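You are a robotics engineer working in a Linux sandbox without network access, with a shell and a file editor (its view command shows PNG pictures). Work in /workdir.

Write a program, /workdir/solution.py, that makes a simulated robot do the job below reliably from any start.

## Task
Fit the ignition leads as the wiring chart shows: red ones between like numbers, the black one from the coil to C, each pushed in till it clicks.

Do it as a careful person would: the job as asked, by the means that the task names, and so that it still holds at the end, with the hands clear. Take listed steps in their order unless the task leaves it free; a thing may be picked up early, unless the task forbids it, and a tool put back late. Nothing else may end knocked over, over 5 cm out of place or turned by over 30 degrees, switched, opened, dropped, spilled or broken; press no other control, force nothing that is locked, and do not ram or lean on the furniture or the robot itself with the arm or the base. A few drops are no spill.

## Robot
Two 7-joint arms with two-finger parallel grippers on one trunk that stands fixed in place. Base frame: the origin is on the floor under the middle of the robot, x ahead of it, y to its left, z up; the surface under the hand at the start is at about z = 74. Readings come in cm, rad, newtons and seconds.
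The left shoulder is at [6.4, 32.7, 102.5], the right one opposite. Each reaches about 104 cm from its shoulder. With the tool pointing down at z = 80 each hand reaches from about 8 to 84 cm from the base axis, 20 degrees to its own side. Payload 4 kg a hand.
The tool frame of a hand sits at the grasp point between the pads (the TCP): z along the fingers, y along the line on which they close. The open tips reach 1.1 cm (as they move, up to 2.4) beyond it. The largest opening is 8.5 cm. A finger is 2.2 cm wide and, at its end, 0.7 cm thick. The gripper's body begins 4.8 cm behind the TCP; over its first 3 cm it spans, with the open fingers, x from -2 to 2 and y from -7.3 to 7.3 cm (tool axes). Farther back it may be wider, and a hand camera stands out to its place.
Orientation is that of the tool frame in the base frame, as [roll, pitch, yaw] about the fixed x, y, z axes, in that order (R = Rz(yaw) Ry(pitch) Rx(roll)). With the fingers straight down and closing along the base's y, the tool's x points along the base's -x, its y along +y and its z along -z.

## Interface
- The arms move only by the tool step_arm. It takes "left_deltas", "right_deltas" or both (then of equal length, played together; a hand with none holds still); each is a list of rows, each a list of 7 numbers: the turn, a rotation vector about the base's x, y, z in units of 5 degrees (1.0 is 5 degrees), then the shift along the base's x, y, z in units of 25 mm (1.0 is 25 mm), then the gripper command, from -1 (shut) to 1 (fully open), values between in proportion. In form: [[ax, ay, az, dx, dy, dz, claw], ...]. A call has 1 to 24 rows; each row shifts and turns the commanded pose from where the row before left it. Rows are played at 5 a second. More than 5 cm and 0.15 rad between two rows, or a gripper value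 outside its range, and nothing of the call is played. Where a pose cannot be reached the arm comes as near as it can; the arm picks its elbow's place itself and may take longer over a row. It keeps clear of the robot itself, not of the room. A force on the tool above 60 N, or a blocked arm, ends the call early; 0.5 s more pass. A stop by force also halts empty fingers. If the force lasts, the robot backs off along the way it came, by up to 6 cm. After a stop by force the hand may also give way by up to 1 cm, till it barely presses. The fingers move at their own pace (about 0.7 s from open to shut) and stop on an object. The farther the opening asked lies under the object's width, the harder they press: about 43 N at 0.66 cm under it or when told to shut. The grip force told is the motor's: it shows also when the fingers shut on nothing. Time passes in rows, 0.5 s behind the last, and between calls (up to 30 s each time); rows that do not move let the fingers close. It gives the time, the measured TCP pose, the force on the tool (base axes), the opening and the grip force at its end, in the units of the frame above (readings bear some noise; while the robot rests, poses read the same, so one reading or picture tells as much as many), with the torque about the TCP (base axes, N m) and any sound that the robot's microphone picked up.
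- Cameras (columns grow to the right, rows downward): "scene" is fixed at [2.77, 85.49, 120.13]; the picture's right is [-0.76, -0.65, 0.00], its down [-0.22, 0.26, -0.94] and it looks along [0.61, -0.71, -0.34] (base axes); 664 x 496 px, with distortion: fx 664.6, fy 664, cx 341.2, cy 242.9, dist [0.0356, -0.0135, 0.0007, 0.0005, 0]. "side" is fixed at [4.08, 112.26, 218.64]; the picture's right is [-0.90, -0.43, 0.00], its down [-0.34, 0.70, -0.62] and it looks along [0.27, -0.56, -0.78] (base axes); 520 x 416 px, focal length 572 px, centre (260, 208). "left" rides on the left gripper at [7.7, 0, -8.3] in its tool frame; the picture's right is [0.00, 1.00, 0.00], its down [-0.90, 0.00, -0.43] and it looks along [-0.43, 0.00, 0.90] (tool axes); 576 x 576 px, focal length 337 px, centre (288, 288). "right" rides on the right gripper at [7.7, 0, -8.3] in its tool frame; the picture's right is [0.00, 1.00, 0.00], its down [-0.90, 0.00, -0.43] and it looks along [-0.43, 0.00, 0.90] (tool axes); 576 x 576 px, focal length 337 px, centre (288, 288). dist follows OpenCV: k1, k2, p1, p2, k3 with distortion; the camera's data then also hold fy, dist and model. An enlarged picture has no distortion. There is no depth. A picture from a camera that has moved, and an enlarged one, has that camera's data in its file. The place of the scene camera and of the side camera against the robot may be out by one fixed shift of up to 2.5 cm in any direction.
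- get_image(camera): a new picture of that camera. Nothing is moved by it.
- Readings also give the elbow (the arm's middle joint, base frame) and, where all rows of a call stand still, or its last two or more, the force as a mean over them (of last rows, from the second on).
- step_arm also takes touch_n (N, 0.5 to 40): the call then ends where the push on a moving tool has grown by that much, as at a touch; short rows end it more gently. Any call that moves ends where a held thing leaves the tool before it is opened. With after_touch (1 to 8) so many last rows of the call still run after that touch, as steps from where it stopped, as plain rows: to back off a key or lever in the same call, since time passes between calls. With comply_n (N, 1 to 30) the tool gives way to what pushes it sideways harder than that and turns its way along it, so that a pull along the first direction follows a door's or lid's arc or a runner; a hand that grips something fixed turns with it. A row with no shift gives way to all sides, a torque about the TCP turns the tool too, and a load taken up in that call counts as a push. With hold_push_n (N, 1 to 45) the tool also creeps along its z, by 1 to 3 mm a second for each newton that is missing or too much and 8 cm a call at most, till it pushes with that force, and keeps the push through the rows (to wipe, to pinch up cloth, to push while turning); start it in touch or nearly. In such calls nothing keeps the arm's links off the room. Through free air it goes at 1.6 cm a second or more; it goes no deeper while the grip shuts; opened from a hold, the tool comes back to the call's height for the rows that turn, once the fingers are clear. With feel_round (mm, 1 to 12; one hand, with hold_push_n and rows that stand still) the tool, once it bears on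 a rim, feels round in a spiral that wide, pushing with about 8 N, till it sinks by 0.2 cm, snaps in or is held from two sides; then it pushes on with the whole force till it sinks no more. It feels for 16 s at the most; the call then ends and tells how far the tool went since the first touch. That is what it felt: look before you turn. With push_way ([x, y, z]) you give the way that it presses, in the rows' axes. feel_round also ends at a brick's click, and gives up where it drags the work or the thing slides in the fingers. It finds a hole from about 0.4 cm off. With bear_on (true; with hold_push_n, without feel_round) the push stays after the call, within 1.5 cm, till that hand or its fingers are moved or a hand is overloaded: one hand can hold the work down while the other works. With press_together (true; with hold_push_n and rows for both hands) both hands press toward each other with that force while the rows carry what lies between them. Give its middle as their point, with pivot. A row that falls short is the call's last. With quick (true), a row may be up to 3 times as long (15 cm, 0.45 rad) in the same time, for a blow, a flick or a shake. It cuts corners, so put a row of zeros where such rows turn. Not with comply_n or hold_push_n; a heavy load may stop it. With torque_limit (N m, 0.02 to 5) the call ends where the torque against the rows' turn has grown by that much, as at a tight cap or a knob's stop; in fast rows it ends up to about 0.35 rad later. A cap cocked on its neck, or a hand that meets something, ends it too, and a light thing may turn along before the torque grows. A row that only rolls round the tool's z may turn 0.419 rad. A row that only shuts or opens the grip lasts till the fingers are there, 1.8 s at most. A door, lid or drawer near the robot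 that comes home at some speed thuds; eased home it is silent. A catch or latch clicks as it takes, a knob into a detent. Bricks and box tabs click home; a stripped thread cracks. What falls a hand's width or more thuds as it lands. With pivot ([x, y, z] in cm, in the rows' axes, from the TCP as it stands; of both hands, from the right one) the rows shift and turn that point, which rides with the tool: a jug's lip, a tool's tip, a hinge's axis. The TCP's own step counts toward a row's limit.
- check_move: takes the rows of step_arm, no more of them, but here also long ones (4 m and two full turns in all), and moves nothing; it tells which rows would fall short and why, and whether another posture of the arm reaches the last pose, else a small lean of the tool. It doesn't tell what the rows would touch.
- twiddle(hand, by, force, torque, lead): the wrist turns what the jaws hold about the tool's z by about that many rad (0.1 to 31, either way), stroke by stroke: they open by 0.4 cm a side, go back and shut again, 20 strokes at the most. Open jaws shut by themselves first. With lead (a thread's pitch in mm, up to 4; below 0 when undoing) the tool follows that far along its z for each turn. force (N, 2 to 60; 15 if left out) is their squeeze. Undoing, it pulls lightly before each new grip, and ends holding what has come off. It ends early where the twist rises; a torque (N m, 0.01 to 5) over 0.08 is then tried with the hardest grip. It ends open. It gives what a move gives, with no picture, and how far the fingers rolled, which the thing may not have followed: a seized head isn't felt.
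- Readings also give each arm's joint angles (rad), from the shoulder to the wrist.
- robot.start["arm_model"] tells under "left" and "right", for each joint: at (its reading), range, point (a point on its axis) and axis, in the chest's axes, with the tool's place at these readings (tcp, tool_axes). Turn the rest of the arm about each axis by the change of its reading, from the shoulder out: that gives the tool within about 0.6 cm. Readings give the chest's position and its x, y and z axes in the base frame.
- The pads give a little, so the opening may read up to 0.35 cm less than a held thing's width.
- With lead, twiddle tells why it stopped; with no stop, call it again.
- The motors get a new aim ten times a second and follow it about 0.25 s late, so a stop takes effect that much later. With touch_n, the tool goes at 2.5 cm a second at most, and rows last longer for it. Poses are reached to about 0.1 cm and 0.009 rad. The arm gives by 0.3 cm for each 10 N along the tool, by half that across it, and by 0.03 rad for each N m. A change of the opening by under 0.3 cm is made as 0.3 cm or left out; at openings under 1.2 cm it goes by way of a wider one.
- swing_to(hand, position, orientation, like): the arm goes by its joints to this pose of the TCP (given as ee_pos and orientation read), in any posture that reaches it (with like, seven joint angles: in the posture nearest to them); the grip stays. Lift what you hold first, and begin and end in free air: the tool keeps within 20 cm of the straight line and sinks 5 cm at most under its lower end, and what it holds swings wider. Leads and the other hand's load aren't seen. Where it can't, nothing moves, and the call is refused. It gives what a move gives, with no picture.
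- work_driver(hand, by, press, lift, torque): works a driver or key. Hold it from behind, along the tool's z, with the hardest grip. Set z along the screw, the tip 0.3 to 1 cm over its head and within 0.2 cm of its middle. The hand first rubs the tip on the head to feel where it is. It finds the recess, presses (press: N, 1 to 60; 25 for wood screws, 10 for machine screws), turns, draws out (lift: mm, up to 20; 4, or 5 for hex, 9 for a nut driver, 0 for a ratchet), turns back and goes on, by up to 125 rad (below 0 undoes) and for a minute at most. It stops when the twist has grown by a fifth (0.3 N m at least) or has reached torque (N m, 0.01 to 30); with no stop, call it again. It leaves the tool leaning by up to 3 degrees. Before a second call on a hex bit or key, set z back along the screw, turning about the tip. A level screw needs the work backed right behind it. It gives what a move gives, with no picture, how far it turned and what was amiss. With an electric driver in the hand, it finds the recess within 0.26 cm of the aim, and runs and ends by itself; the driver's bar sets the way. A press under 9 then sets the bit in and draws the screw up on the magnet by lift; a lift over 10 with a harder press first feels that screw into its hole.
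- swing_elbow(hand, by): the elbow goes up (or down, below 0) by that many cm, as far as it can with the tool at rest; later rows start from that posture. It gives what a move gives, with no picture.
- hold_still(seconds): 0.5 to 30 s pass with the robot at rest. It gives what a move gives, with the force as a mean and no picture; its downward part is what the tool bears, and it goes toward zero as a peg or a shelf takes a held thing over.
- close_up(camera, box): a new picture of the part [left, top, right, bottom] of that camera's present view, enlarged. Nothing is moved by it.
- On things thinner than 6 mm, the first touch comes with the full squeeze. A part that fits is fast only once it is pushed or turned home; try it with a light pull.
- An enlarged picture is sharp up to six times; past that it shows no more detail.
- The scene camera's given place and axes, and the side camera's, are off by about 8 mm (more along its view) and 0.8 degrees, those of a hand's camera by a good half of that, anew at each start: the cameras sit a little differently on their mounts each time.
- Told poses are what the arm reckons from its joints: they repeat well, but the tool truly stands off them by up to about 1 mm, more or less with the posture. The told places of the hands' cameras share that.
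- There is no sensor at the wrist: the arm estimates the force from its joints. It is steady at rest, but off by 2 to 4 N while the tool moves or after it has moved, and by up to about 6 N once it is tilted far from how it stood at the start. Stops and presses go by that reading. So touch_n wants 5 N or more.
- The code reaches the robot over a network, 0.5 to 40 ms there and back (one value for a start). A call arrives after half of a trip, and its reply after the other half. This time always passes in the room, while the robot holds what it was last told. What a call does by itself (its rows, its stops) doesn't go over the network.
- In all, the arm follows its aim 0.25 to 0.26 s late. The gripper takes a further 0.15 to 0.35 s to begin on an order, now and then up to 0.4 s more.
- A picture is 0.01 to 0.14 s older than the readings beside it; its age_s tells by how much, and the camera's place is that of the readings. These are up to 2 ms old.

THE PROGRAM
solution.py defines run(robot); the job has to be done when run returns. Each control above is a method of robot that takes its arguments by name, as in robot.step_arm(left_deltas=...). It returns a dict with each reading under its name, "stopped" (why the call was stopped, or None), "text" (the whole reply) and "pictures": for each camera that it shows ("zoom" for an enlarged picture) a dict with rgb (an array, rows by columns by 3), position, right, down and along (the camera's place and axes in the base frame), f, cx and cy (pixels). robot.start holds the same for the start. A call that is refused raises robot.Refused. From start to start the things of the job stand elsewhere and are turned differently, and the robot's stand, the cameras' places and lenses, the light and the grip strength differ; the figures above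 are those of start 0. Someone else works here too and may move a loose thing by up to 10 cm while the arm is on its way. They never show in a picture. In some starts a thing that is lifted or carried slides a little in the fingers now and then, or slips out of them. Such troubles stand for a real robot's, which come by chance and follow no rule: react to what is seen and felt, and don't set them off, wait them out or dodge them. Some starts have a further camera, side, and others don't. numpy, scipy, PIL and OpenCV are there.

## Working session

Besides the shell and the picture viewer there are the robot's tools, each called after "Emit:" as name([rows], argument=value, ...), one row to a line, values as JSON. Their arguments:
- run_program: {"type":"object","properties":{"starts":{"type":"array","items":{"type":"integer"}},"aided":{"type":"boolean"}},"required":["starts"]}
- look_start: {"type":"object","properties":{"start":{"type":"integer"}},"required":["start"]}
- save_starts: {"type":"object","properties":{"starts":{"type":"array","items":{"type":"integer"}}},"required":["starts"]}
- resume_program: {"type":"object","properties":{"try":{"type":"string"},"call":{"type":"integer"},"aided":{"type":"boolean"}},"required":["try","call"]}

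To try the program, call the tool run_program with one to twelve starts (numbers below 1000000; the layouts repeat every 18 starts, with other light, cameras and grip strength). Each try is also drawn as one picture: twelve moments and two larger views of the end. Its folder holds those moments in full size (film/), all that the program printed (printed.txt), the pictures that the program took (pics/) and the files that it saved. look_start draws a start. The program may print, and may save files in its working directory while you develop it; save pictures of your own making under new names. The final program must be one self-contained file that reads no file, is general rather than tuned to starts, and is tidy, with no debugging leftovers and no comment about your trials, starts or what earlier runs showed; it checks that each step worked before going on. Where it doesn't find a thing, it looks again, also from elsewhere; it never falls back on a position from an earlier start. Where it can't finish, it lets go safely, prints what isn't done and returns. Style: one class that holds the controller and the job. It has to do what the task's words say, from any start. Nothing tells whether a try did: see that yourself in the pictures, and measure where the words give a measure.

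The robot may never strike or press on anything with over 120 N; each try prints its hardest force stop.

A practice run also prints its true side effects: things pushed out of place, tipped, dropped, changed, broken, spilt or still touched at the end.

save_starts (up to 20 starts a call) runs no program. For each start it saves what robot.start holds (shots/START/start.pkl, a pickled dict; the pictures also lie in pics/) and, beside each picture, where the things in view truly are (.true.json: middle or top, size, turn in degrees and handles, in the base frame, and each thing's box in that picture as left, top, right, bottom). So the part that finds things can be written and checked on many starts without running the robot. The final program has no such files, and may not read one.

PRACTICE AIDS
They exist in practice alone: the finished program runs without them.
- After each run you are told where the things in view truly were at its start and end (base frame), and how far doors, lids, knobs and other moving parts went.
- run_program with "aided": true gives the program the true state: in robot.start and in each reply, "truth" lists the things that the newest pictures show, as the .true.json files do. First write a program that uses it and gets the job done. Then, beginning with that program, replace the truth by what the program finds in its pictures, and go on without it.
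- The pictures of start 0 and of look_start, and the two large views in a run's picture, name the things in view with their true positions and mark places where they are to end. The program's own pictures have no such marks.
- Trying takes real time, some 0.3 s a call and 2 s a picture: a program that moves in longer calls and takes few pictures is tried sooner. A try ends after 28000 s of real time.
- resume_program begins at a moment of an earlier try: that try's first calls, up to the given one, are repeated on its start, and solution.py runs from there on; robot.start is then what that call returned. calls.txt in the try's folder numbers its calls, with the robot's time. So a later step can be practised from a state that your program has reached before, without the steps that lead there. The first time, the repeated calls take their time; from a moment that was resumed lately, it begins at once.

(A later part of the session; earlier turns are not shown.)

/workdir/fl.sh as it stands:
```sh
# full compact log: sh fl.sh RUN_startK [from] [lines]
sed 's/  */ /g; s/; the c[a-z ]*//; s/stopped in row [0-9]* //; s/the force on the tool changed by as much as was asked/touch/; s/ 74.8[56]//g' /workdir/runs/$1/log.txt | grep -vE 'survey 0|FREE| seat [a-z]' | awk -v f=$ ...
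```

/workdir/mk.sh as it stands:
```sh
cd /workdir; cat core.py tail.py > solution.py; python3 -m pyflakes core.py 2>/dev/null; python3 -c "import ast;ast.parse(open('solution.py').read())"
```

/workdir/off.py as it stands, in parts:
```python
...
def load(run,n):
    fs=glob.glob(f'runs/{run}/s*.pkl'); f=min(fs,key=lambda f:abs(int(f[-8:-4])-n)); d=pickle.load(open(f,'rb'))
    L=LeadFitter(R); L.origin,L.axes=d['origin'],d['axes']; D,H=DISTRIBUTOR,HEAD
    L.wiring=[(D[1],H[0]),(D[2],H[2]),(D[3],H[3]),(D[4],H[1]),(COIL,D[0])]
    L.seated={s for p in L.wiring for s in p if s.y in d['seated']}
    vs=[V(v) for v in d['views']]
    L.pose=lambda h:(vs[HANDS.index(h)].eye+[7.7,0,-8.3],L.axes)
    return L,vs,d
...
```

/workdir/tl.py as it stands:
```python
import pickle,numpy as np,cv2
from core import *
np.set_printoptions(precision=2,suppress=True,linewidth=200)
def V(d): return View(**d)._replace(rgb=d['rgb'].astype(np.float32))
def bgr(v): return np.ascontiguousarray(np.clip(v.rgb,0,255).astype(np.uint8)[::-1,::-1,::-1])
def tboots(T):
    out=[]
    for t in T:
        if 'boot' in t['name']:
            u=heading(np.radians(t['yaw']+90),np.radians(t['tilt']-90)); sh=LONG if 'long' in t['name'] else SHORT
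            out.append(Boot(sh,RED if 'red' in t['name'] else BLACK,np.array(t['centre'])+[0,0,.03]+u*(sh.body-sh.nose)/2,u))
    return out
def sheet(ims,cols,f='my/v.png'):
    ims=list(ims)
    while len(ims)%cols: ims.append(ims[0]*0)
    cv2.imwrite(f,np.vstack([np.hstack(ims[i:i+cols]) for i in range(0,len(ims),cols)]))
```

Emit:
run_program(starts=[300,301,302,303,304,305,306,307,308], aided=false)

```text
start 300: the program ran to its end; ended at 589 s after 558 calls; force stops 0; side effects: none; picture: runs/036_start300/film.png
truly, at the start (base frame, cm): coil lead middle [33.8, 35.6, 74.4]; short black lead boot middle [44.5, 34.6, 74.8], turned -127.0 degrees; short black lead boot middle [37.9, 25.6, 74.8], turned -126.0 degrees; plug lead middle [24.0, 9.5, 74.4]; short red lead boot middle [34.9, 16.3, 74.8], turned -83.0 degrees; long red lead boot middle [35.9, 5.2, 74.8], turned -83.0 degrees; plug lead middle [26.9, -7.0, 74.4]; short red lead boot middle [38.0, -0.5, 74.8], turned -84.0 degrees; long red lead boot middle [38.7, -11.6, 74.8], turned -84.0 degrees; plug lead middle [29.1, -13.2, 74.6]; short red lead boot middle [40.0, -6.7, 74.8], turned -85.0 degrees; long red lead boot middle [41.2, -17.9, 74.8], turned -86.0 degrees; plug lead middle [41.7, -36.9, 74.4]; short red lead boot middle [54.6, -35.9, 74.8], turned -110.0 degrees; long red lead boot middle [50.3, -46.2, 74.8], turned -110.0 degrees
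truly, at the end (base frame, cm): coil lead middle [39.4, 17.1, 78.1]; short black lead boot middle [48.6, 22.5, 79.0], turned -90.0 degrees; short black lead boot middle [48.6, 11.8, 79.0], turned -90.0 degrees; plug lead middle [37.3, 0.4, 77.6]; short red lead boot middle [48.6, 8.8, 79.0], turned -89.0 degrees; long red lead boot middle [48.1, -8.5, 79.0], turned -90.0 degrees; plug lead middle [38.9, -7.1, 77.3]; short red lead boot middle [48.6, 5.8, 79.0], turned -89.0 degrees; long red lead boot middle [48.2, -20.5, 79.0], turned -91.0 degrees; plug lead middle [39.5, -11.7, 77.7]; short red lead boot middle [48.6, 2.8, 79.0], turned -88.0 degrees; long red lead boot middle [48.2, -26.4, 79.0], turned -91.0 degrees; plug lead middle [37.1, -7.3, 77.9]; short red lead boot middle [48.6, -0.2, 79.0], turned -90.0 degrees; long red lead boot middle [48.2, -14.5, 79.0], turned -90.0 degrees; wiring chart middle [80.5, -7.3, 87.3], turned -92.0 degrees

start 301: the program ran to its end; ended at 2694 s after 2226 calls; force stops 8, the hardest at 74 N; side effects: none; picture: runs/036_start301/film.png
truly, at the start (base frame, cm): coil lead middle [26.8, 43.5, 74.4]; short black lead boot middle [37.6, 44.8, 74.8], turned -114.0 degrees; short black lead boot middle [33.0, 34.6, 74.8], turned -114.0 degrees; plug lead middle [27.6, 17.4, 74.4]; short red lead boot middle [40.5, 17.1, 74.8], turned -116.0 degrees; long red lead boot middle [35.2, 7.2, 74.8], turned -116.0 degrees; plug lead middle [33.0, -5.4, 74.4]; short red lead boot middle [45.1, -1.6, 74.8], turned -98.0 degrees; long red lead boot middle [43.5, -12.7, 74.8], turned -97.0 degrees; plug lead middle [26.2, -5.8, 74.6]; short red lead boot middle [38.9, -6.3, 74.8], turned -117.0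 degrees; long red lead boot middle [33.7, -16.2, 74.8], turned -117.0 degrees; plug lead middle [26.6, -21.7, 74.4]; short red lead boot middle [39.5, -21.5, 74.8], turned -113.0 degrees; long red lead boot middle [34.6, -31.6, 74.8], turned -113.0 degrees; wiring chart middle [80.4, 4.3, 87.3], turned -90.0 degrees
truly, at the end (base frame, cm): coil lead middle [39.7, 25.5, 78.5]; short black lead boot middle [48.6, 32.5, 79.0], turned -89.0 degrees; short black lead boot middle [48.6, 21.7, 78.9], turned -89.0 degrees; plug lead middle [38.8, 2.5, 77.3]; short red lead boot middle [48.6, 15.7, 79.0], turned -88.0 degrees; long red lead boot middle [48.2, -10.5, 79.0], turned -91.0 degrees; plug lead middle [38.2, 12.4, 78.6]; short red lead boot middle [48.6, 18.8, 79.0], turned -91.0 degrees; long red lead boot middle [48.2, 1.5, 79.0], turned -90.0 degrees; plug lead middle [40.4, -0.9, 77.6]; short red lead boot middle [48.6, 12.8, 78.9], turned -93.0 degrees; long red lead boot middle [48.1, -16.5, 79.0], turned -91.0 degrees; plug lead middle [37.0, 2.5, 78.5]; short red lead boot middle [48.6, 9.8, 79.0], turned -89.0 degrees; long red lead boot middle [48.2, -4.5, 79.0], turned -90.0 degrees; wiring chart middle [80.4, 4.3, 87.3], turned -90.0 degrees

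start 302: the program ran to its end; ended at 511 s after 489 calls; force stops 0; side effects: none; picture: runs/036_start302/film.png
truly, at the start (base frame, cm): coil lead middle [38.5, 33.0, 74.4]; short black lead boot middle [48.3, 37.4, 74.8], turned -97.0 degrees; short black lead boot middle [47.0, 26.3, 74.8], turned -97.0 degrees; plug lead middle [29.9, 7.4, 74.5]; short red lead boot middle [42.9, 6.8, 74.8], turned -116.0 degrees; long red lead boot middle [37.1, -2.8, 74.8], turned -115.0 degrees; plug lead middle [35.9, -6.1, 74.4]; short red lead boot middle [47.1, 0.3, 74.8], turned -85.0 degrees; long red lead boot middle [47.7, -10.9, 74.8], turned -85.0 degrees; plug lead middle [30.7, -24.3, 74.4]; short red lead boot middle [38.6, -14.2, 74.8], turned -62.0 degrees; long red lead boot middle [43.4, -24.3, 74.8], turned -62.0 degrees; plug lead middle [45.4, -36.2, 74.4]; short red lead boot middle [58.1, -38.2, 74.8], turned -124.0 degrees; long red lead boot middle [51.6, -47.3, 74.8], turned -124.0 degrees; wiring chart middle [84.4, -5.9, 87.3], turned -94.0 degrees
truly, at the end (base frame, cm): coil lead middle [44.4, 17.2, 78.0]; short black lead boot middle [53.6, 22.5, 79.0], turned -90.0 degrees; short black lead boot middle [53.6, 11.8, 79.0], turned -92.0 degrees; plug lead middle [44.4, -5.4, 77.8]; short red lead boot middle [53.6, 5.8, 78.9], turned -93.0 degrees; long red lead boot middle [53.2, -20.4, 79.0], turned -91.0 degrees; plug lead middle [42.8, -1.0, 76.8]; short red lead boot middle [53.6, 8.8, 79.0], turned -88.0 degrees; long red lead boot middle [53.2, -8.5, 79.0], turned -90.0 degrees; plug lead middle [42.1, -7.1, 78.0]; short red lead boot middle [53.6, -0.2, 79.0], turned -90.0 degrees; long red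 lead boot middle [53.2, -14.5, 79.0], turned -90.0 degrees; plug lead middle [44.5, -11.7, 78.7]; short red lead boot middle [53.6, 2.8, 79.0], turned -89.0 degrees; long red lead boot middle [53.2, -26.5, 79.0], turned -90.0 degrees; wiring chart middle [84.4, -5.9, 87.3], turned -94.0 degrees

start 303: the program ran to its end; ended at 878 s after 773 calls; force stops 0; side effects: none; picture: runs/036_start303/film.png
truly, at the start (base frame, cm): coil lead middle [49.6, 14.6, 74.4]; short black lead boot middle [58.3, 21.1, 74.8], turned -84.0 degrees; short black lead boot middle [59.4, 9.9, 74.8], turned -84.0 degrees; plug lead middle [39.4, -1.3, 74.6]; short red lead boot middle [51.3, 3.3, 74.8], turned -93.0 degrees; long red lead boot middle [50.5, -7.4, 74.9], turned -91.0 degrees; plug lead middle [44.9, -7.3, 74.4]; short red lead boot middle [56.7, -2.3, 74.8], turned -92.0 degrees; long red lead boot middle [56.0, -13.5, 74.8], turned -92.0 degrees; plug lead middle [41.4, -19.2, 74.4]; short red lead boot middle [54.3, -20.4, 74.8], turned -119.0 degrees; long red lead boot middle [48.3, -29.8, 74.8], turned -120.0 degrees; plug lead middle [37.2, -43.0, 74.4]; short red lead boot middle [48.3, -36.4, 74.8], turned -84.0 degrees; long red lead boot middle [49.0, -47.6, 74.8], turned -84.0 degrees
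truly, at the end (base frame, cm): coil lead middle [54.4, 12.2, 78.2]; short black lead boot middle [63.6, 17.5, 79.0], turned -90.0 degrees; short black lead boot middle [63.6, 6.8, 79.0], turned -91.0 degrees; plug lead middle [52.7, -3.6, 77.8]; short red lead boot middle [63.6, 3.8, 79.0], turned -91.0 degrees; long red lead boot middle [63.2, -13.5, 78.9], turned -90.0 degrees; plug lead middle [55.6, -14.9, 78.4]; short red lead boot middle [63.5, -2.2, 78.9], turned -91.0 degrees; long red lead boot middle [63.2, -31.4, 79.0], turned -91.0 degrees; plug lead middle [53.6, -12.1, 78.9]; short red lead boot middle [63.6, 0.8, 79.0], turned -88.0 degrees; long red lead boot middle [63.2, -25.4, 79.0], turned -91.0 degrees; plug lead middle [52.1, -12.4, 79.6]; short red lead boot middle [63.6, -5.2, 79.0], turned -89.0 degrees; long red lead boot middle [63.2, -19.5, 79.0], turned -90.0 degrees; wiring chart middle [93.4, -13.5, 87.3], turned -91.0 degrees

start 304: the program ran to its end; ended at 530 s after 487 calls; force stops 0; side effects: none; picture: runs/036_start304/film.png
truly, at the start (base frame, cm): coil lead middle [47.3, 27.1, 74.4]; short black lead boot middle [58.0, 29.0, 74.8], turned -111.0 degrees; short black lead boot middle [54.0, 18.6, 74.8], turned -111.0 degrees; plug lead middle [40.4, 6.7, 74.4]; short red lead boot middle [51.6, 13.2, 74.8], turned -84.0 degrees; long red lead boot middle [52.2, 2.0, 74.8], turned -84.0 degrees; plug lead middle [47.0, -21.3, 74.4]; short red lead boot middle [58.0, -15.4, 74.8], turned -87.0 degrees; long red lead boot middle [59.1, -26.4, 74.8], turned -89.0 degrees; plug lead middle [48.4, -22.0, 74.6]; short red lead boot middle [61.7, -22.1, 74.8], turned -113.0 degrees; long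 red lead boot middle [55.8, -31.8, 74.9], turned -112.0 degrees; plug lead middle [42.2, -38.1, 74.4]; short red lead boot middle [55.1, -37.8, 74.8], turned -113.0 degrees; long red lead boot middle [50.2, -47.9, 74.8], turned -113.0 degrees
truly, at the end (base frame, cm): coil lead middle [54.4, 12.1, 78.1]; short black lead boot middle [63.6, 17.5, 79.0], turned -90.0 degrees; short black lead boot middle [63.6, 6.8, 79.0], turned -90.0 degrees; plug lead middle [52.4, -4.6, 77.6]; short red lead boot middle [63.6, 3.8, 79.0], turned -90.0 degrees; long red lead boot middle [63.2, -13.5, 79.0], turned -90.0 degrees; plug lead middle [52.3, -12.1, 77.1]; short red lead boot middle [63.6, -5.2, 79.0], turned -90.0 degrees; long red lead boot middle [63.2, -19.5, 79.0], turned -90.0 degrees; plug lead middle [53.8, -12.1, 77.5]; short red lead boot middle [63.6, 0.8, 79.0], turned -89.0 degrees; long red lead boot middle [63.1, -25.4, 79.0], turned -91.0 degrees; plug lead middle [54.5, -16.7, 78.4]; short red lead boot middle [63.6, -2.2, 79.0], turned -89.0 degrees; long red lead boot middle [63.2, -31.5, 79.0], turned -90.0 degrees; wiring chart middle [93.5, -9.6, 87.3], turned -87.0 degrees

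start 305: the program ran to its end; ended at 534 s after 517 calls; force stops 0; side effects: none; picture: runs/036_start305/film.png
truly, at the start (base frame, cm): coil lead middle [45.6, 39.3, 74.4]; short black lead boot middle [56.4, 38.2, 74.8], turned -127.0 degrees; short black lead boot middle [49.6, 29.2, 74.8], turned -127.0 degrees; plug lead middle [31.2, 17.9, 74.7]; short red lead boot middle [41.5, 24.2, 74.8], turned -82.0 degrees; long red lead boot middle [42.8, 18.3, 74.9], turned -60.0 degrees; plug lead middle [34.3, 8.7, 74.4]; short red lead boot middle [47.1, 7.3, 74.8], turned -121.0 degrees; long red lead boot middle [41.0, -2.2, 74.8], turned -121.0 degrees; plug lead middle [32.5, -20.2, 74.4]; short red lead boot middle [39.7, -9.5, 74.8], turned -59.0 degrees; long red lead boot middle [45.2, -19.3, 74.8], turned -59.0 degrees; plug lead middle [46.3, -41.0, 74.4]; short red lead boot middle [55.1, -31.6, 74.8], turned -68.0 degrees; long red lead boot middle [58.9, -42.2, 74.8], turned -68.0 degrees
truly, at the end (base frame, cm): coil lead middle [44.4, 22.2, 78.0]; short black lead boot middle [53.6, 27.5, 79.0], turned -91.0 degrees; short black lead boot middle [53.6, 16.8, 79.0], turned -91.0 degrees; plug lead middle [42.4, 5.4, 77.3]; short red lead boot middle [53.6, 13.8, 79.0], turned -90.0 degrees; long red lead boot middle [53.2, -3.5, 79.0], turned -91.0 degrees; plug lead middle [43.9, -2.4, 77.2]; short red lead boot middle [53.6, 10.8, 79.0], turned -92.0 degrees; long red lead boot middle [53.2, -15.4, 79.0], turned -91.0 degrees; plug lead middle [42.2, -2.1, 77.4]; short red lead boot middle [53.6, 4.8, 79.0], turned -89.0 degrees; long red lead boot middle [53.2, -9.5, 79.0], turned -90.0 degrees; plug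 lead middle [44.5, -6.6, 78.3]; short red lead boot middle [53.6, 7.8, 79.0], turned -89.0 degrees; long red lead boot middle [53.1, -21.4, 79.0], turned -91.0 degrees; wiring chart middle [85.0, 7.3, 87.3], turned -87.0 degrees

start 306: the program ran to its end; ended at 548 s after 529 calls; force stops 0; side effects: none; picture: runs/036_start306/film.png
truly, at the start (base frame, cm): coil lead middle [59.3, 51.1, 74.4]; short black lead boot middle [68.5, 56.6, 74.8], turned -90.0 degrees; short black lead boot middle [68.5, 45.4, 74.8], turned -90.0 degrees; plug lead middle [46.7, 24.2, 74.4]; short red lead boot middle [57.5, 31.2, 74.8], turned -82.0 degrees; long red lead boot middle [58.7, 20.0, 74.8], turned -82.0 degrees; plug lead middle [46.2, 9.6, 74.4]; short red lead boot middle [57.9, 15.0, 74.8], turned -90.0 degrees; long red lead boot middle [57.4, 3.8, 74.8], turned -90.0 degrees; plug lead middle [36.6, -0.3, 74.6]; short red lead boot middle [47.2, 7.5, 74.9], turned -75.0 degrees; long red lead boot middle [48.6, -4.2, 74.8], turned -79.0 degrees; plug lead middle [34.9, -19.0, 74.3]; short red lead boot middle [47.2, -15.3, 74.8], turned -98.0 degrees; long red lead boot middle [45.3, -26.3, 74.8], turned -98.0 degrees
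truly, at the end (base frame, cm): coil lead middle [54.4, 32.1, 78.1]; short black lead boot middle [63.6, 37.5, 79.0], turned -90.0 degrees; short black lead boot middle [63.6, 26.8, 79.0], turned -90.0 degrees; plug lead middle [52.4, 15.2, 77.3]; short red lead boot middle [63.6, 23.8, 79.0], turned -89.0 degrees; long red lead boot middle [63.2, 6.5, 79.0], turned -90.0 degrees; plug lead middle [52.4, 7.8, 76.6]; short red lead boot middle [63.6, 14.8, 79.0], turned -89.0 degrees; long red lead boot middle [63.2, 0.5, 78.9], turned -91.0 degrees; plug lead middle [53.8, 8.3, 77.6]; short red lead boot middle [63.6, 20.8, 79.0], turned -89.0 degrees; long red lead boot middle [63.2, -5.4, 79.0], turned -91.0 degrees; plug lead middle [54.4, 3.2, 78.4]; short red lead boot middle [63.6, 17.7, 79.0], turned -87.0 degrees; long red lead boot middle [63.2, -11.5, 79.0], turned -91.0 degrees; wiring chart middle [93.2, 10.9, 87.3], turned -95.0 degrees

start 307: the program ran to its end; ended at 538 s after 520 calls; force stops 0; side effects: none; picture: runs/036_start307/film.png
truly, at the start (base frame, cm): coil lead middle [27.3, 27.0, 74.4]; short black lead boot middle [37.1, 31.5, 74.8], turned -97.0 degrees; short black lead boot middle [35.8, 20.4, 74.8], turned -97.0 degrees; plug lead middle [26.5, 20.9, 74.6]; short red lead boot middle [38.1, 26.4, 74.8], turned -89.0 degrees; long red lead boot middle [37.9, 15.7, 74.8], turned -88.0 degrees; plug lead middle [28.0, 8.3, 74.4]; short red lead boot middle [40.8, 9.7, 74.8], turned -108.0 degrees; long red lead boot middle [36.9, -0.8, 74.8], turned -108.0 degrees; plug lead middle [28.4, -8.9, 74.4]; short red lead boot middle [41.0, -6.7, 74.8], turned -105.0 degrees; long red lead boot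 middle [37.8, -17.4, 74.8], turned -104.0 degrees; plug lead middle [41.7, -33.1, 74.4]; short red lead boot middle [52.8, -26.6, 74.8], turned -84.0 degrees; long red lead boot middle [53.6, -37.7, 74.8], turned -84.0 degrees
truly, at the end (base frame, cm): coil lead middle [39.5, 26.6, 78.2]; short black lead boot middle [48.6, 32.5, 79.0], turned -90.0 degrees; short black lead boot middle [48.6, 21.8, 79.0], turned -89.0 degrees; plug lead middle [38.3, 13.4, 78.2]; short red lead boot middle [48.6, 18.8, 78.9], turned -92.0 degrees; long red lead boot middle [48.2, 1.6, 79.0], turned -91.0 degrees; plug lead middle [39.6, -1.2, 77.7]; short red lead boot middle [48.6, 12.8, 79.0], turned -89.0 degrees; long red lead boot middle [48.2, -16.4, 79.0], turned -92.0 degrees; plug lead middle [37.8, 0.6, 77.2]; short red lead boot middle [48.6, 9.8, 79.0], turned -88.0 degrees; long red lead boot middle [48.2, -4.5, 79.0], turned -90.0 degrees; plug lead middle [38.6, 2.7, 78.5]; short red lead boot middle [48.6, 15.8, 79.0], turned -88.0 degrees; long red lead boot middle [48.2, -10.5, 79.0], turned -90.0 degrees; wiring chart middle [79.6, -1.8, 87.3], turned -90.0 degrees

start 308: the program ran to its end; ended at 466 s after 462 calls; force stops 0; side effects: none; picture: runs/036_start308/film.png
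truly, at the start (base frame, cm): coil lead middle [29.4, 31.7, 74.4]; short black lead boot middle [40.2, 31.9, 74.8], turned -120.0 degrees; short black lead boot middle [34.6, 22.2, 74.8], turned -120.0 degrees; plug lead middle [31.5, 0.5, 74.4]; short red lead boot middle [42.7, 6.9, 74.8], turned -85.0 degrees; long red lead boot middle [43.3, -4.3, 74.8], turned -85.0 degrees; plug lead middle [34.2, -2.6, 74.6]; short red lead boot middle [46.5, 1.5, 74.8], turned -95.0 degrees; long red lead boot middle [44.6, -9.6, 74.8], turned -95.0 degrees; plug lead middle [32.3, -15.9, 74.4]; short red lead boot middle [45.1, -17.9, 74.8], turned -123.0 degrees; long red lead boot middle [38.5, -27.0, 74.8], turned -123.0 degrees; plug lead middle [41.9, -42.9, 74.4]; short red lead boot middle [51.1, -33.8, 74.8], turned -70.0 degrees; long red lead boot middle [54.5, -44.5, 74.8], turned -70.0 degrees
truly, at the end (base frame, cm): coil lead middle [44.4, 17.2, 78.1]; short black lead boot middle [53.6, 22.5, 79.0], turned -90.0 degrees; short black lead boot middle [53.6, 11.8, 79.0], turned -91.0 degrees; plug lead middle [42.5, 0.5, 77.0]; short red lead boot middle [53.6, 8.8, 79.0], turned -91.0 degrees; long red lead boot middle [53.2, -8.5, 79.0], turned -90.0 degrees; plug lead middle [42.1, -7.3, 77.2]; short red lead boot middle [53.5, -0.3, 79.0], turned -89.0 degrees; long red lead boot middle [53.2, -14.5, 79.0], turned -90.0 degrees; plug lead middle [43.6, -7.2, 78.0]; short red lead boot middle [53.6, 5.8, 79.0], turned -89.0 degrees; long red lead boot middle [53.1, -20.4, 79.0], turned -91.0 degrees; plug lead middle [44.5, -11.6, 78.5]; short red lead boot middle [53.6, 2.8, 79.0], turned -89.0 degrees; long red lead boot middle [53.1, -26.4,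 79.0], turned -91.0 degrees; wiring chart middle [81.7, -6.7, 87.3], turned -91.0 degrees
```

```bash
cd /workdir; cat runs/036_start301/printed.txt | head; ls runs/036_start301; cat ws.py pc.py; awk '{ if($4=="close_up"){c++} else { if(c==8) printf "%d(%ds) ", $1-1,$2; c=0 } }' runs/036_start301/calls.txt; echo; awk 'NF>4' runs/036_start301/calls.txt | head -30
```

```text
calls.txt
film
film.png
pics
printed.txt
solution.py
# stitched surveys of a run without dev logs: python3 ws.py RUN_startK xs yC call...
import sys,cv2,glob,os,json
from tl import *
d='runs/'+sys.argv[1]; xs,yC=map(float,sys.argv[2:4])
calls=[int(l.split()[0]) for l in open(d+'/calls.txt') if 'close_up' in l or 'get_image' in l]
files=sorted((f for f in glob.glob(d+'/pics/*.png') if not os.path.basename(f).startswith('000')),key=lambda f:int(os.path.basename(f).split('_')[0]))
calls=calls[-len(files):]
def view(i):
    j=json.load(open(files[i][:-3]+'json')); T=[cv2.imread(files[i+k]) for k in range(4)]
    rgb=np.vstack([np.hstack(T[:2]),np.hstack(T[2:])])[...,::-1].astype(np.float32)
    return View(rgb,np.array(j['position']),np.stack([j[k] for k in('right','down','along')],1),j['f'],np.array([j['cx'],j['cy']]))
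ims=[]
for a in sys.argv[4:]:
    i=calls.index(int(a)); c=np.array([xs-12,yC-18,74.4])
    v=view(i-3); im=laid_flat(v,v.rgb,c,np.array([0,-1.,0]),np.array([-1.,0,0]),30,.14)[80:340]
    im=np.clip(im[...,::-1],0,255).astype(np.uint8).copy(); cv2.putText(im,a,(5,25),0,.8,(0,255,0),2); ims.append(im)
sheet(ims,3)
# pictures by call number: python3 pc.py RUN_startK call... (fNN = film)
import sys,cv2,glob,os
from tl import sheet
d='runs/'+sys.argv[1]; ims=[]
calls=[int(l.split()[0]) for l in open(d+'/calls.txt') if 'close_up' in l or 'get_image' in l]
files=sorted((f for f in glob.glob(d+'/pics/*.png') if not os.path.basename(f).startswith('000')),key=lambda f:int(os.path.basename(f).split('_')[0]))
calls=calls[-len(files):]
for a in sys.argv[2:]:
    if a[0]=='f': im=cv2.imread(glob.glob(f'{d}/film/{a[1:]}_*.png')[0]); c=a
    else:
        i=min(range(len(calls)),key=lambda i:abs(calls[i]-int(a))); c=calls[i]; im=cv2.imread(files[i])[::-1,::-1]
    im=cv2.resize(im,(int(420*im.shape[1]/im.shape[0]),420),interpolation=cv2.INTER_AREA); cv2.putText(im,str(c),(5,25),0,.8,(0,255,0),2); ims.append(im)
sheet(ims,len(ims) if len(ims)<4 else (len(ims)+1)//2)
26(44s) 65(80s) 105(120s) 182(195s) 213(232s) 272(311s) 302(349s) 329(383s) 356(417s) 383(451s) 410(485s) 437(520s) 464(554s) 491(588s) 518(622s) 545(656s) 572(690s) 599(724s) 626(758s) 653(792s) 680(825s) 707(859s) 734(893s) 761(927s) 788(962s) 815(997s) 842(1031s) 869(1065s) 896(1099s) 923(1133s) 950(1166s) 977(1201s) 1004(1235s) 1031(1269s) 1058(1303s) 1085(1337s) 1112(1371s) 1139(1405s) 1166(1439s) 1193(1472s) 1220(1506s) 1247(1540s) 1274(1575s) 1301(1609s) 1328(1643s) 1355(1676s) 1382(1710s) 1409(1745s) 1436(1780s) 1463(1813s) 1490(1846s) 1517(1880s) 1544(1914s) 1571(1946s) 1649(2027s) 1676(2059s) 1704(2094s) 1732(2131s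) 1759(2166s) 1777(2185s) 1795(2202s) 1813(2221s) 1831(2238s) 1849(2255s) 1867(2273s) 1885(2291s) 1903(2308s) 1933(2350s) 1962(2390s) 2041(2470s) 2075(2518s) 2109(2571s) 2158(2623s) 2201(2669s) 
```

View /workdir/runs/036_start301/film.png

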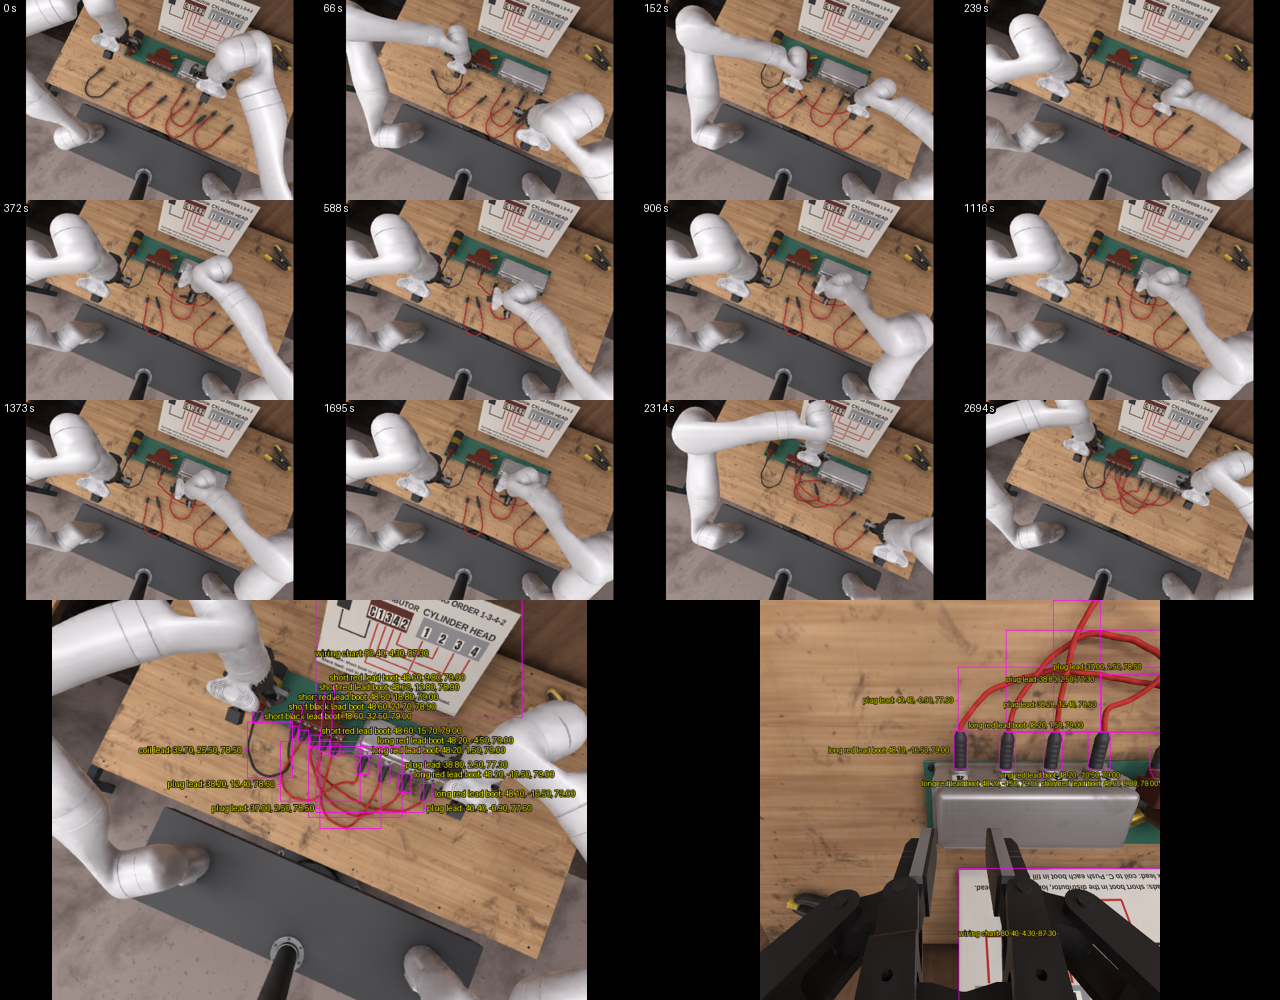

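```bash
cd /workdir && python3 ws.py 036_start301 49.5 21.8 105 182 213 272 302 329 1544 1571 1649
```

```text
(no output)
```

View /workdir/my/v.png

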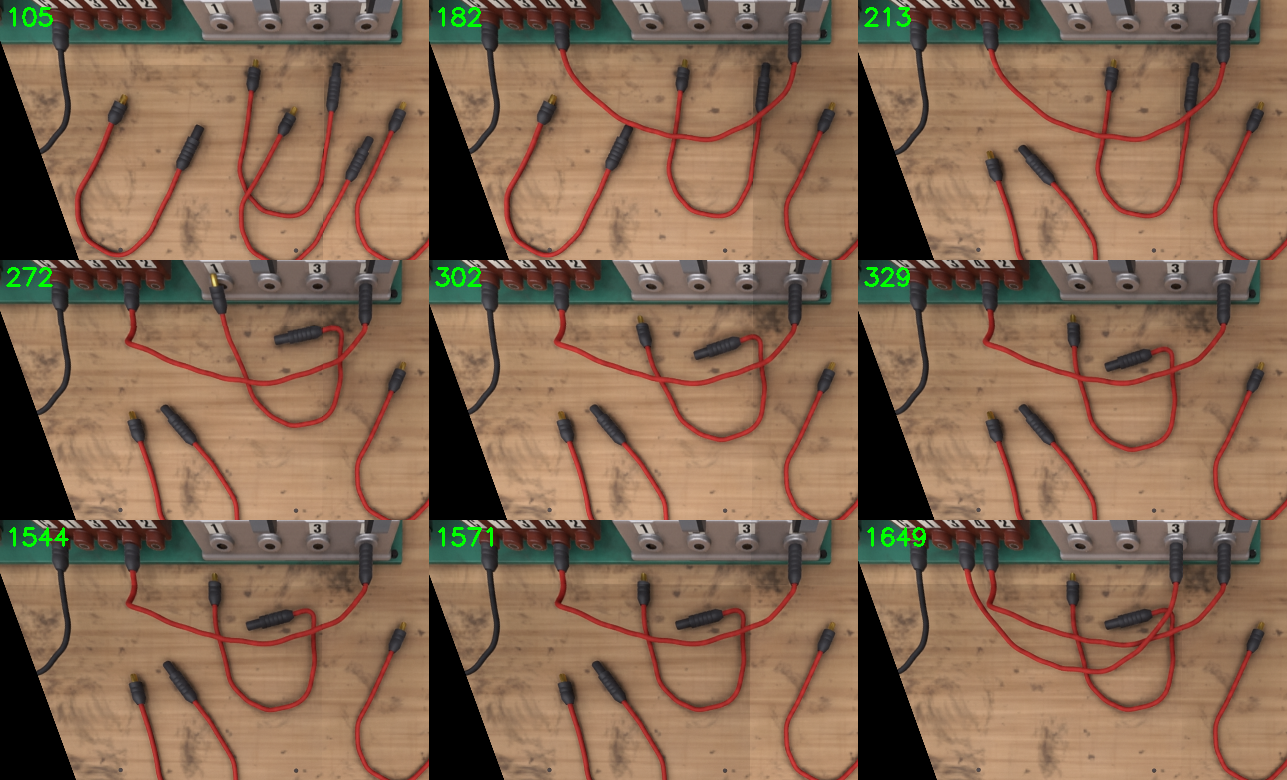

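```bash
cd /workdir && sed -n 213,357p runs/036_start301/calls.txt | awk '{printf "%s:%s%s ", $1,($4=="close_up"?"C":"m"), ($4=="close_up"?"":int($2))}'; echo; sh mk.sh; cat > hack6.py <<'E'

class Dev(Dev):
    steps=0
    def advance(s,v):
        s.steps+=1
        if s.steps>10: raise KeyError('enough')
        return super().advance(v)
E
cat hack6.py >> solution.py
```

```text
213:C 214:m232 215:C 216:m233 217:C 218:m234 219:m237 220:m238 221:C 222:m240 223:m241 224:C 225:m243 226:m244 227:m245 228:m248 229:C 230:m249 231:C 232:m250 233:m253 234:C 235:m254 236:m256 237:C 238:m258 239:m260 240:m261 241:m263 242:m265 243:m265 244:m268 245:m269 246:m270 247:m272 248:m273 249:m275 250:m276 251:m280 252:m282 253:m283 254:m284 255:m286 256:m287 257:m289 258:m293 259:m294 260:m295 261:m296 262:m298 263:m303 264:m305 265:C 266:C 267:C 268:C 269:C 270:C 271:C 272:C 273:m311 274:C 275:m312 276:m313 277:C 278:m314 279:m315 280:C 281:m317 282:m318 283:m320 284:m322 285:m324 286:m324 287:m327 288:m328 289:m329 290:m331 291:m332 292:m334 293:m339 294:m341 295:C 296:C 297:C 298:C 299:C 300:C 301:C 302:C 303:m349 304:C 305:m350 306:C 307:m351 308:m353 309:C 310:m355 311:m356 312:C 313:m357 314:m358 315:m360 316:m362 317:m363 318:m365 319:m367 320:m372 321:m375 322:C 323:C 324:C 325:C 326:C 327:C 328:C 329:C 330:m383 331:C 332:m384 333:C 334:m385 335:m387 336:C 337:m389 338:m390 339:C 340:m391 341:m393 342:m394 343:m396 344:m397 345:m399 346:m401 347:m406 348:m410 349:C 350:C 351:C 352:C 353:C 354:C 355:C 356:C 357:m417 
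```

Emit:
run_program(starts=[301], aided=true)

```text
start 301: the program ran to its end; ended at 600 s after 563 calls; force stops 0; side effects: none; picture: runs/037_start301/film.png
truly, at the start (base frame, cm): coil lead middle [26.8, 43.5, 74.4]; short black lead boot middle [37.6, 44.8, 74.8], turned -114.0 degrees; short black lead boot middle [33.0, 34.6, 74.8], turned -114.0 degrees; plug lead middle [27.6, 17.4, 74.4]; short red lead boot middle [40.5, 17.1, 74.8], turned -116.0 degrees; long red lead boot middle [35.2, 7.2, 74.8], turned -116.0 degrees; plug lead middle [33.0, -5.4, 74.4]; short red lead boot middle [45.1, -1.6, 74.8], turned -98.0 degrees; long red lead boot middle [43.5, -12.7, 74.8], turned -97.0 degrees; plug lead middle [26.2, -5.8, 74.6]; short red lead boot middle [38.9, -6.3, 74.8], turned -117.0 degrees; long red lead boot middle [33.7, -16.2, 74.8], turned -117.0 degrees; plug lead middle [26.6, -21.7, 74.4]; short red lead boot middle [39.5, -21.5, 74.8], turned -113.0 degrees; long red lead boot middle [34.6, -31.6, 74.8], turned -113.0 degrees; wiring chart middle [80.4, 4.3, 87.3], turned -90.0 degrees
truly, at the end (base frame, cm): coil lead middle [39.4, 27.2, 78.1]; short black lead boot middle [48.6, 32.5, 79.0], turned -90.0 degrees; short black lead boot middle [48.6, 21.8, 79.0], turned -91.0 degrees; plug lead middle [37.4, 10.4, 77.6]; short red lead boot middle [48.6, 18.8, 79.0], turned -90.0 degrees; long red lead boot middle [48.2, 1.5, 79.0], turned -91.0 degrees; plug lead middle [39.2, 2.4, 78.5]; short red lead boot middle [48.6, 15.8, 79.0], turned -87.0 degrees; long red lead boot middle [48.1, -10.5, 79.0], turned -90.0 degrees; plug lead middle [40.3, -1.3, 78.4]; short red lead boot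 middle [48.5, 12.8, 78.9], turned -94.0 degrees; long red lead boot middle [48.1, -16.5, 79.0], turned -90.0 degrees; plug lead middle [37.0, 2.5, 78.9]; short red lead boot middle [48.6, 9.8, 79.0], turned -89.0 degrees; long red lead boot middle [48.2, -4.5, 79.0], turned -90.0 degrees; wiring chart middle [80.4, 4.3, 87.3], turned -90.0 degrees
```

```bash
cd /workdir && sh fl.sh 037_start301 100 60 | grep -vE 'grip ok|File|\^|push ok'
```

```text
[105 t111] plan d9 h38 S[39.84 -6.8] y-30 p0 L[ 35.19 -16.92] y-30 p0 crowd [0. 0.46] under 0.0
 [116 t127] pick right OK L[ 34.99 -16.78] y-27 p-0 [0.89, 0.93] w 1.56 37.2 z 76.66 true L[ 34.86 -16.79 74.8 ] y-27 p0
 [128 t141] pick left OK S[39.73 -6.33 74.88] y-2 p-3 [0.8, 0.93, 0.93, 0.92, 0.38, 0.93, 0.93, 0.88] w 1.68 36.8 z 76.85 true S[39.65 -6.3 74.87] y0 
[181 t186] plan d6 h32 S[46.19 -1.96] y-8 p0 L[ 45.02 -13.24] y-8 p0 crowd [0. 0.62] under 0.0
 [194 t202] DRAW 1.2 True
 [194 t202] pick right OK L[36.48 6.66 74.87] y-26 p-1 [0.89, 0.97] w 1.56 36.8 z 76.8 true L[35.37 7.13 75. ] y-26 p0
 [194 t202] LAY right [33.72 7.94 76.8 ] L[33.51 9.73] y46 p0
[212 t222] plan d6 h32 S[46.19 -1.96] y-8 p0 L[ 45.02 -13.24] y-8 p0 crowd [0. 0.63] under 0.0
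 [223 t237] pick right OK L[ 44.86 -12.84 74.84] y-7 p0 [0.85, 0.7] w 1.56 36.4 z 76.78 true L[ 44.79 -12.96 74.8 ] y-7 p0
 [236 t253] pick left OK S[46.09 -1.31] y8 p-1 [0.74, 0.45, 0.76, 0.78, 0.39, 0.39, 0.77, 0.6] w 1.68 37.1 z 76.81 true S[46.04 -1.18 74.8 ] y8 p0
 ! 240 260.6 ['(left hand): touch'] [('left', [44.53, 14.9, 81.95], [-1.4, -12.7, 1.4], 1.68)]
 [244 t266] LAY left [44.8 14.87 85.39] S[44.51 -2.27] y-0 p0
 [252 t281] LAY right [ 43.66 -19.74 85.7 ] L[ 44.5 -11.27] y-46 p0
 ! 256 289.4 ['(right hand): touch; the '] [('right', [43.32, -10.08, 80.69], [0.5, -1.5, 6.7], 1.61)]
[270 t303] plan d6 h32 S[48.95 -1.13] y-38 p0 L[44.38 -6.92] y15 p0 crowd [2. 0.] under 0.0
 [270 t303] TOW S[48.95 -1.13] y-38 p0 0
[300 t340] plan d6 h32 S[46.44 2.2] y-30 p0 L[44.58 -6.52] y15 p0 crowd [0. 0.] under 0.0
 [310 t354] pick right OK L[44.32 -6.51 74.82] y18 p2 [0.73, 0.87, 0.95, 0.95, 0.46, 0.96, 0.96, 0.83] w 1.68 36.8 z 76.57 true L[44.24 -6.6 74.8 ] y1
 [322 t369] pick left OK S[48.15 3.79 74.88] y2 p-2 [0.62, 0.9, 0.83, 0.83, 0.62, 0.83, 0.82, 0.8] w 1.68 36.6 z 76.72 true S[48.15 3.93 74.91] y2 p1
[378 t420] plan d3 h20 S[33.8 13.4] y0 p0 L[32.84 2.6] y0 p0 crowd [0. 0.] under 0.0
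 [388 t434] pick left OK S[33.66 13.35] y1 p-1 [0.81, 0.92] w 1.56 37.1 z 76.67 true S[33.65 13.41 74.8 ] y1 p0
 [400 t448] pick right OK L[33.17 2.54] y-18 p-1 [0.5, 0.52, 0.53, 0.41, 0.39, 0.6, 0.6, 0.6] w 1.68 36.9 z 76.72 true L[33.93 2.18 74.8 ] y-19 p0
[458 t494] plan d12 h26 S[ 40.51 -21.86] y-22 p0 L[ 36.1 -32.1] y-22 p0 crowd [0. 0.] under 0.0
 [468 t508] pick right OK L[ 35.96 -32.11 74.83] y-23 p0 [0.97, 0.99] w 1.56 37.0 z 76.63 true L[ 35.79 -32.23 74.8 ] y-24 p0
 [480 t524] pick left OK S[ 40.45 -21.29] y2 p-1 [0.88, 0.86] w 1.68 36.7 z 76.74 true S[ 40.45 -21.27 74.9 ] y2 p0
[563 t600] END seated 10 proven 10
```

```bash
cd /workdir; python3 ws.py 036_start301 49.5 21.8 1676 1704 1732 1759 1777 1903 1933 1962 2041; sed -n 1732,1796p runs/036_start301/calls.txt | awk '{printf "%s:%s%s ", $1,($4=="close_up"?"C":$4=="step_arm"?"m":$4), ($4=="close_up"?"":int($2))}'; python3 - <<'E'
import pickle,glob
d=pickle.load(open(glob.glob('/workdir/shots/*/start.pkl')[0],'rb'))
for h in ('left','right'):
    m=d['arm_model'][h]
    print(h,[j['range'] for j in m['joints']] if 'joints' in m else m.keys())
E
cat kin.py
```

```text
1732:C 1733:m2131 1734:C 1735:m2132 1736:C 1737:m2133 1738:m2136 1739:C 1740:m2137 1741:m2139 1742:C 1743:m2140 1744:m2145 1745:m2146 1746:m2148 1747:m2149 1748:m2152 1749:m2153 1750:m2158 1751:m2160 1752:C 1753:C 1754:C 1755:C 1756:C 1757:C 1758:C 1759:C 1760:m2166 1761:m2170 1762:C 1763:m2171 1764:C 1765:m2172 1766:m2173 1767:m2176 1768:m2176 1769:m2180 1770:C 1771:C 1772:C 1773:C 1774:C 1775:C 1776:C 1777:C 1778:m2185 1779:m2188 1780:C 1781:m2189 1782:C 1783:m2190 1784:m2192 1785:m2193 1786:m2194 1787:m2197 1788:C 1789:C 1790:C 1791:C 1792:C 1793:C 1794:C 1795:C 1796:m2202 left dict_keys(['at', 'range', 'point', 'axis', 'slides', 'tcp', 'tool_axes'])
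right dict_keys(['at', 'range', 'point', 'axis', 'slides', 'tcp', 'tool_axes'])
from devlib import *
class Arm:
    def __init__(s,m,chest):
        s.at=np.array(m['at']); s.lim=np.array(m['range']); s.pt=np.array(m['point'])+chest
        s.ax=np.array(m['axis']); s.ax/=np.linalg.norm(s.ax,axis=1)[:,None]
        s.tcp=np.array(m['tcp'])+chest; s.R=Rot.from_matrix(np.array(m['tool_axes']).T).as_matrix()
    def fk(s,q):
        R=np.eye(3);t=np.zeros(3);P=[];A=[]
        Rs=Rot.from_rotvec(s.ax*(q-s.at)[:,None]).as_matrix()
        for i in range(7):
            P.append(R@s.pt[i]+t);A.append(R@s.ax[i])
            t=t+R@(s.pt[i]-Rs[i]@s.pt[i]);R=R@Rs[i]
        return R@s.tcp+t,R@s.R,np.array(P),np.array(A)
    def ik(s,p,R,q,it=40,pref=None):
        q=np.array(q,float); mid=s.lim.mean(1); half=(s.lim[:,1]-s.lim[:,0])/2
        for k in range(it):
            x,Q,P,A=s.fk(q); e=np.r_[(p-x)/30,Rot.from_matrix(R@Q.T).as_rotvec()]
            J=np.r_[np.cross(A,x-P).T/30,A.T]; Ji=J.T@np.linalg.inv(J@J.T+1e-3*np.eye(6))
            g=-0.3*((q-mid)/half)**9 if k<it-5 else 0*q
            if pref is not None and k<it-5: g=g+0.2*(pref-q)
            dq=Ji@e+(g-Ji@(J@g)); q=np.clip(q+dq*min(1,.4/abs(dq).max()),s.lim[:,0],s.lim[:,1])
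        return q,np.linalg.norm(e)
if __name__=='__main__':
    d=pickle.load(open('shots/0/start.pkl','rb'))
    np.set_printoptions(precision=2,suppress=True,linewidth=200)
    a=Arm(d['arm_model']['left'],np.array(d['chest position']))
    print(a.fk(np.array([2.735, -1.297, 1.611, 1.681, 1.302, 1.501, 1.885]))[:2])
    for name,q0 in(('A',[-.5,.9,-1.1,1.6,.8,1.2,2.3]),('B',[-.5,.9,-1.1,1.6,.8-np.pi,-1.2,2.3-np.pi])):
      print(name)
      for p,yaw,roll in[([68,57,75],0,0),([58,31,75],10,0),([35,33,75],-35,0),([35,33,75],35,0),([35,10,75],-45,0),([35,10,75],45,0),([50,-10,75],0,0),([50,-10,75],-40,0),([50,-10,75],40,0),([45,-25,75],0,0),([62,34,79],0,0),([62,10,79],0,0),([50,20,79],0,0),([50,20,79],0,-20),([50,20,79],0,20),([62,-12,79],0,0),([50,-28,79],0,0)]:
        q,e=a.ik(np.array(p,float),tool(15,yaw,roll),q0); print(p,yaw,roll,q,round(e,3),a.fk(q)[2][3])
```

View /workdir/my/v.png

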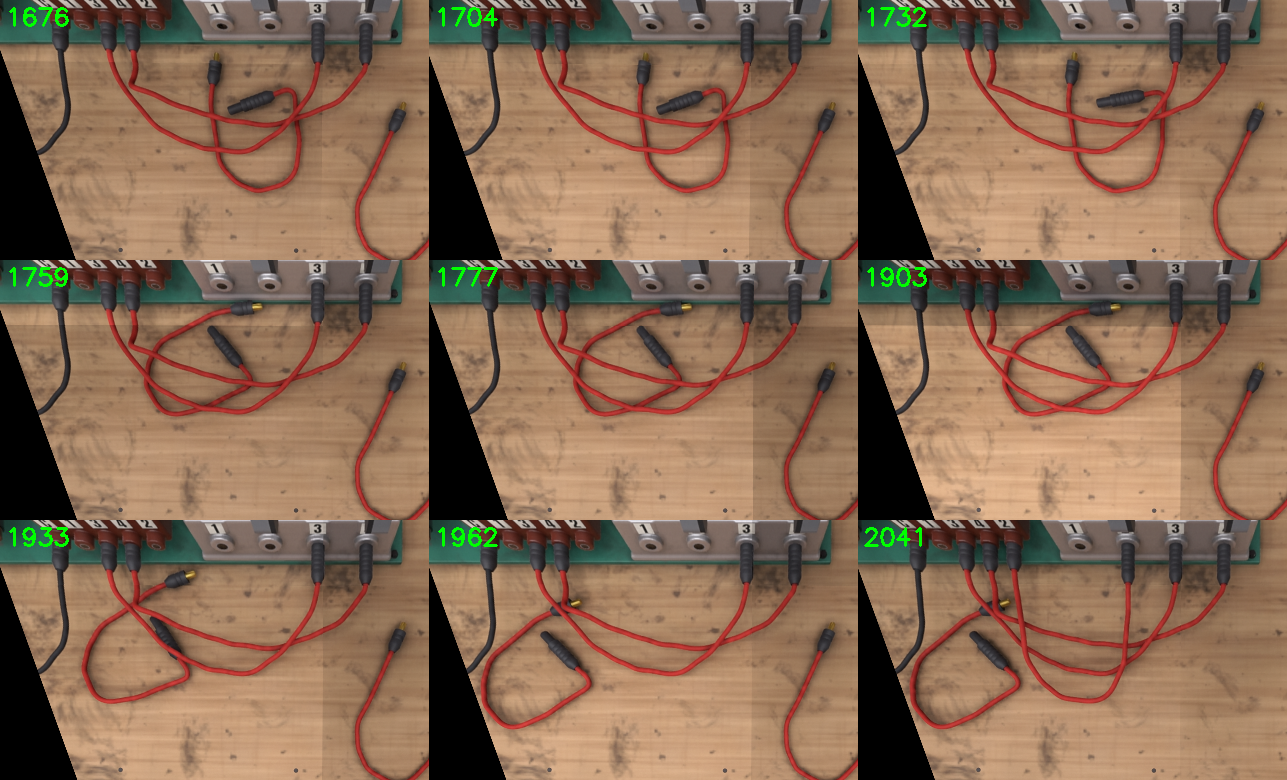

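```bash
cd /workdir && python3 pc.py 036_start301 1762 1764 1780 1782 1798 1800; python3 - <<'E'
import glob,os,json,numpy as np
np.set_printoptions(precision=2,suppress=True)
d='/workdir/runs/036_start301'
calls=[int(l.split()[0]) for l in open(d+'/calls.txt') if 'close_up' in l or 'get_image' in l]
files=sorted((f for f in glob.glob(d+'/pics/*.png') if not os.path.basename(f).startswith('000')),key=lambda f:int(os.path.basename(f).split('_')[0]))
print(len(calls),len(files))
calls=calls[-len(files):]
for c in (1734,1736,1739,1742,1762,1764,1780,1782,1798,1800,1906,1908):
    if c in calls:
        j=json.load(open(files[calls.index(c)][:-3]+'json')); print(c,os.path.basename(files[calls.index(c)]),np.array(j['position']),np.array(j['along']))
E
```

```text
911 911
1734 1802_zoom.png [ 48.36 -11.81  97.89] [-0.05  0.42 -0.9 ]
1736 1804_zoom.png [ 42.8  -10.73  93.99] [-0.05  0.43 -0.9 ]
1739 1807_zoom.png [ 43.3  -10.92  86.79] [-0.08  0.43 -0.9 ]
1742 1810_zoom.png [ 43.46 -10.87  85.01] [-0.08  0.42 -0.9 ]
1762 1830_zoom.png [53.02  9.58 98.08] [ 0.06 -0.42 -0.9 ]
1764 1832_zoom.png [49.07  8.36 95.52] [ 0.11 -0.42 -0.9 ]
1780 1848_zoom.png [52.79  9.51 97.83] [ 0.05 -0.43 -0.9 ]
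1782 1850_zoom.png [48.78  8.38 95.53] [ 0.11 -0.42 -0.9 ]
1798 1867_zoom.png [53.1   9.09 97.89] [ 0.06 -0.43 -0.9 ]
1800 1869_zoom.png [48.92  7.72 95.53] [ 0.1  -0.42 -0.9 ]
1906 1975_zoom.png [ 33.01   3.77 105.39] [ 0.43 -0.   -0.9 ]
1908 1977_zoom.png [ 37.57   5.81 105.29] [ 0.43  0.   -0.9 ]
```

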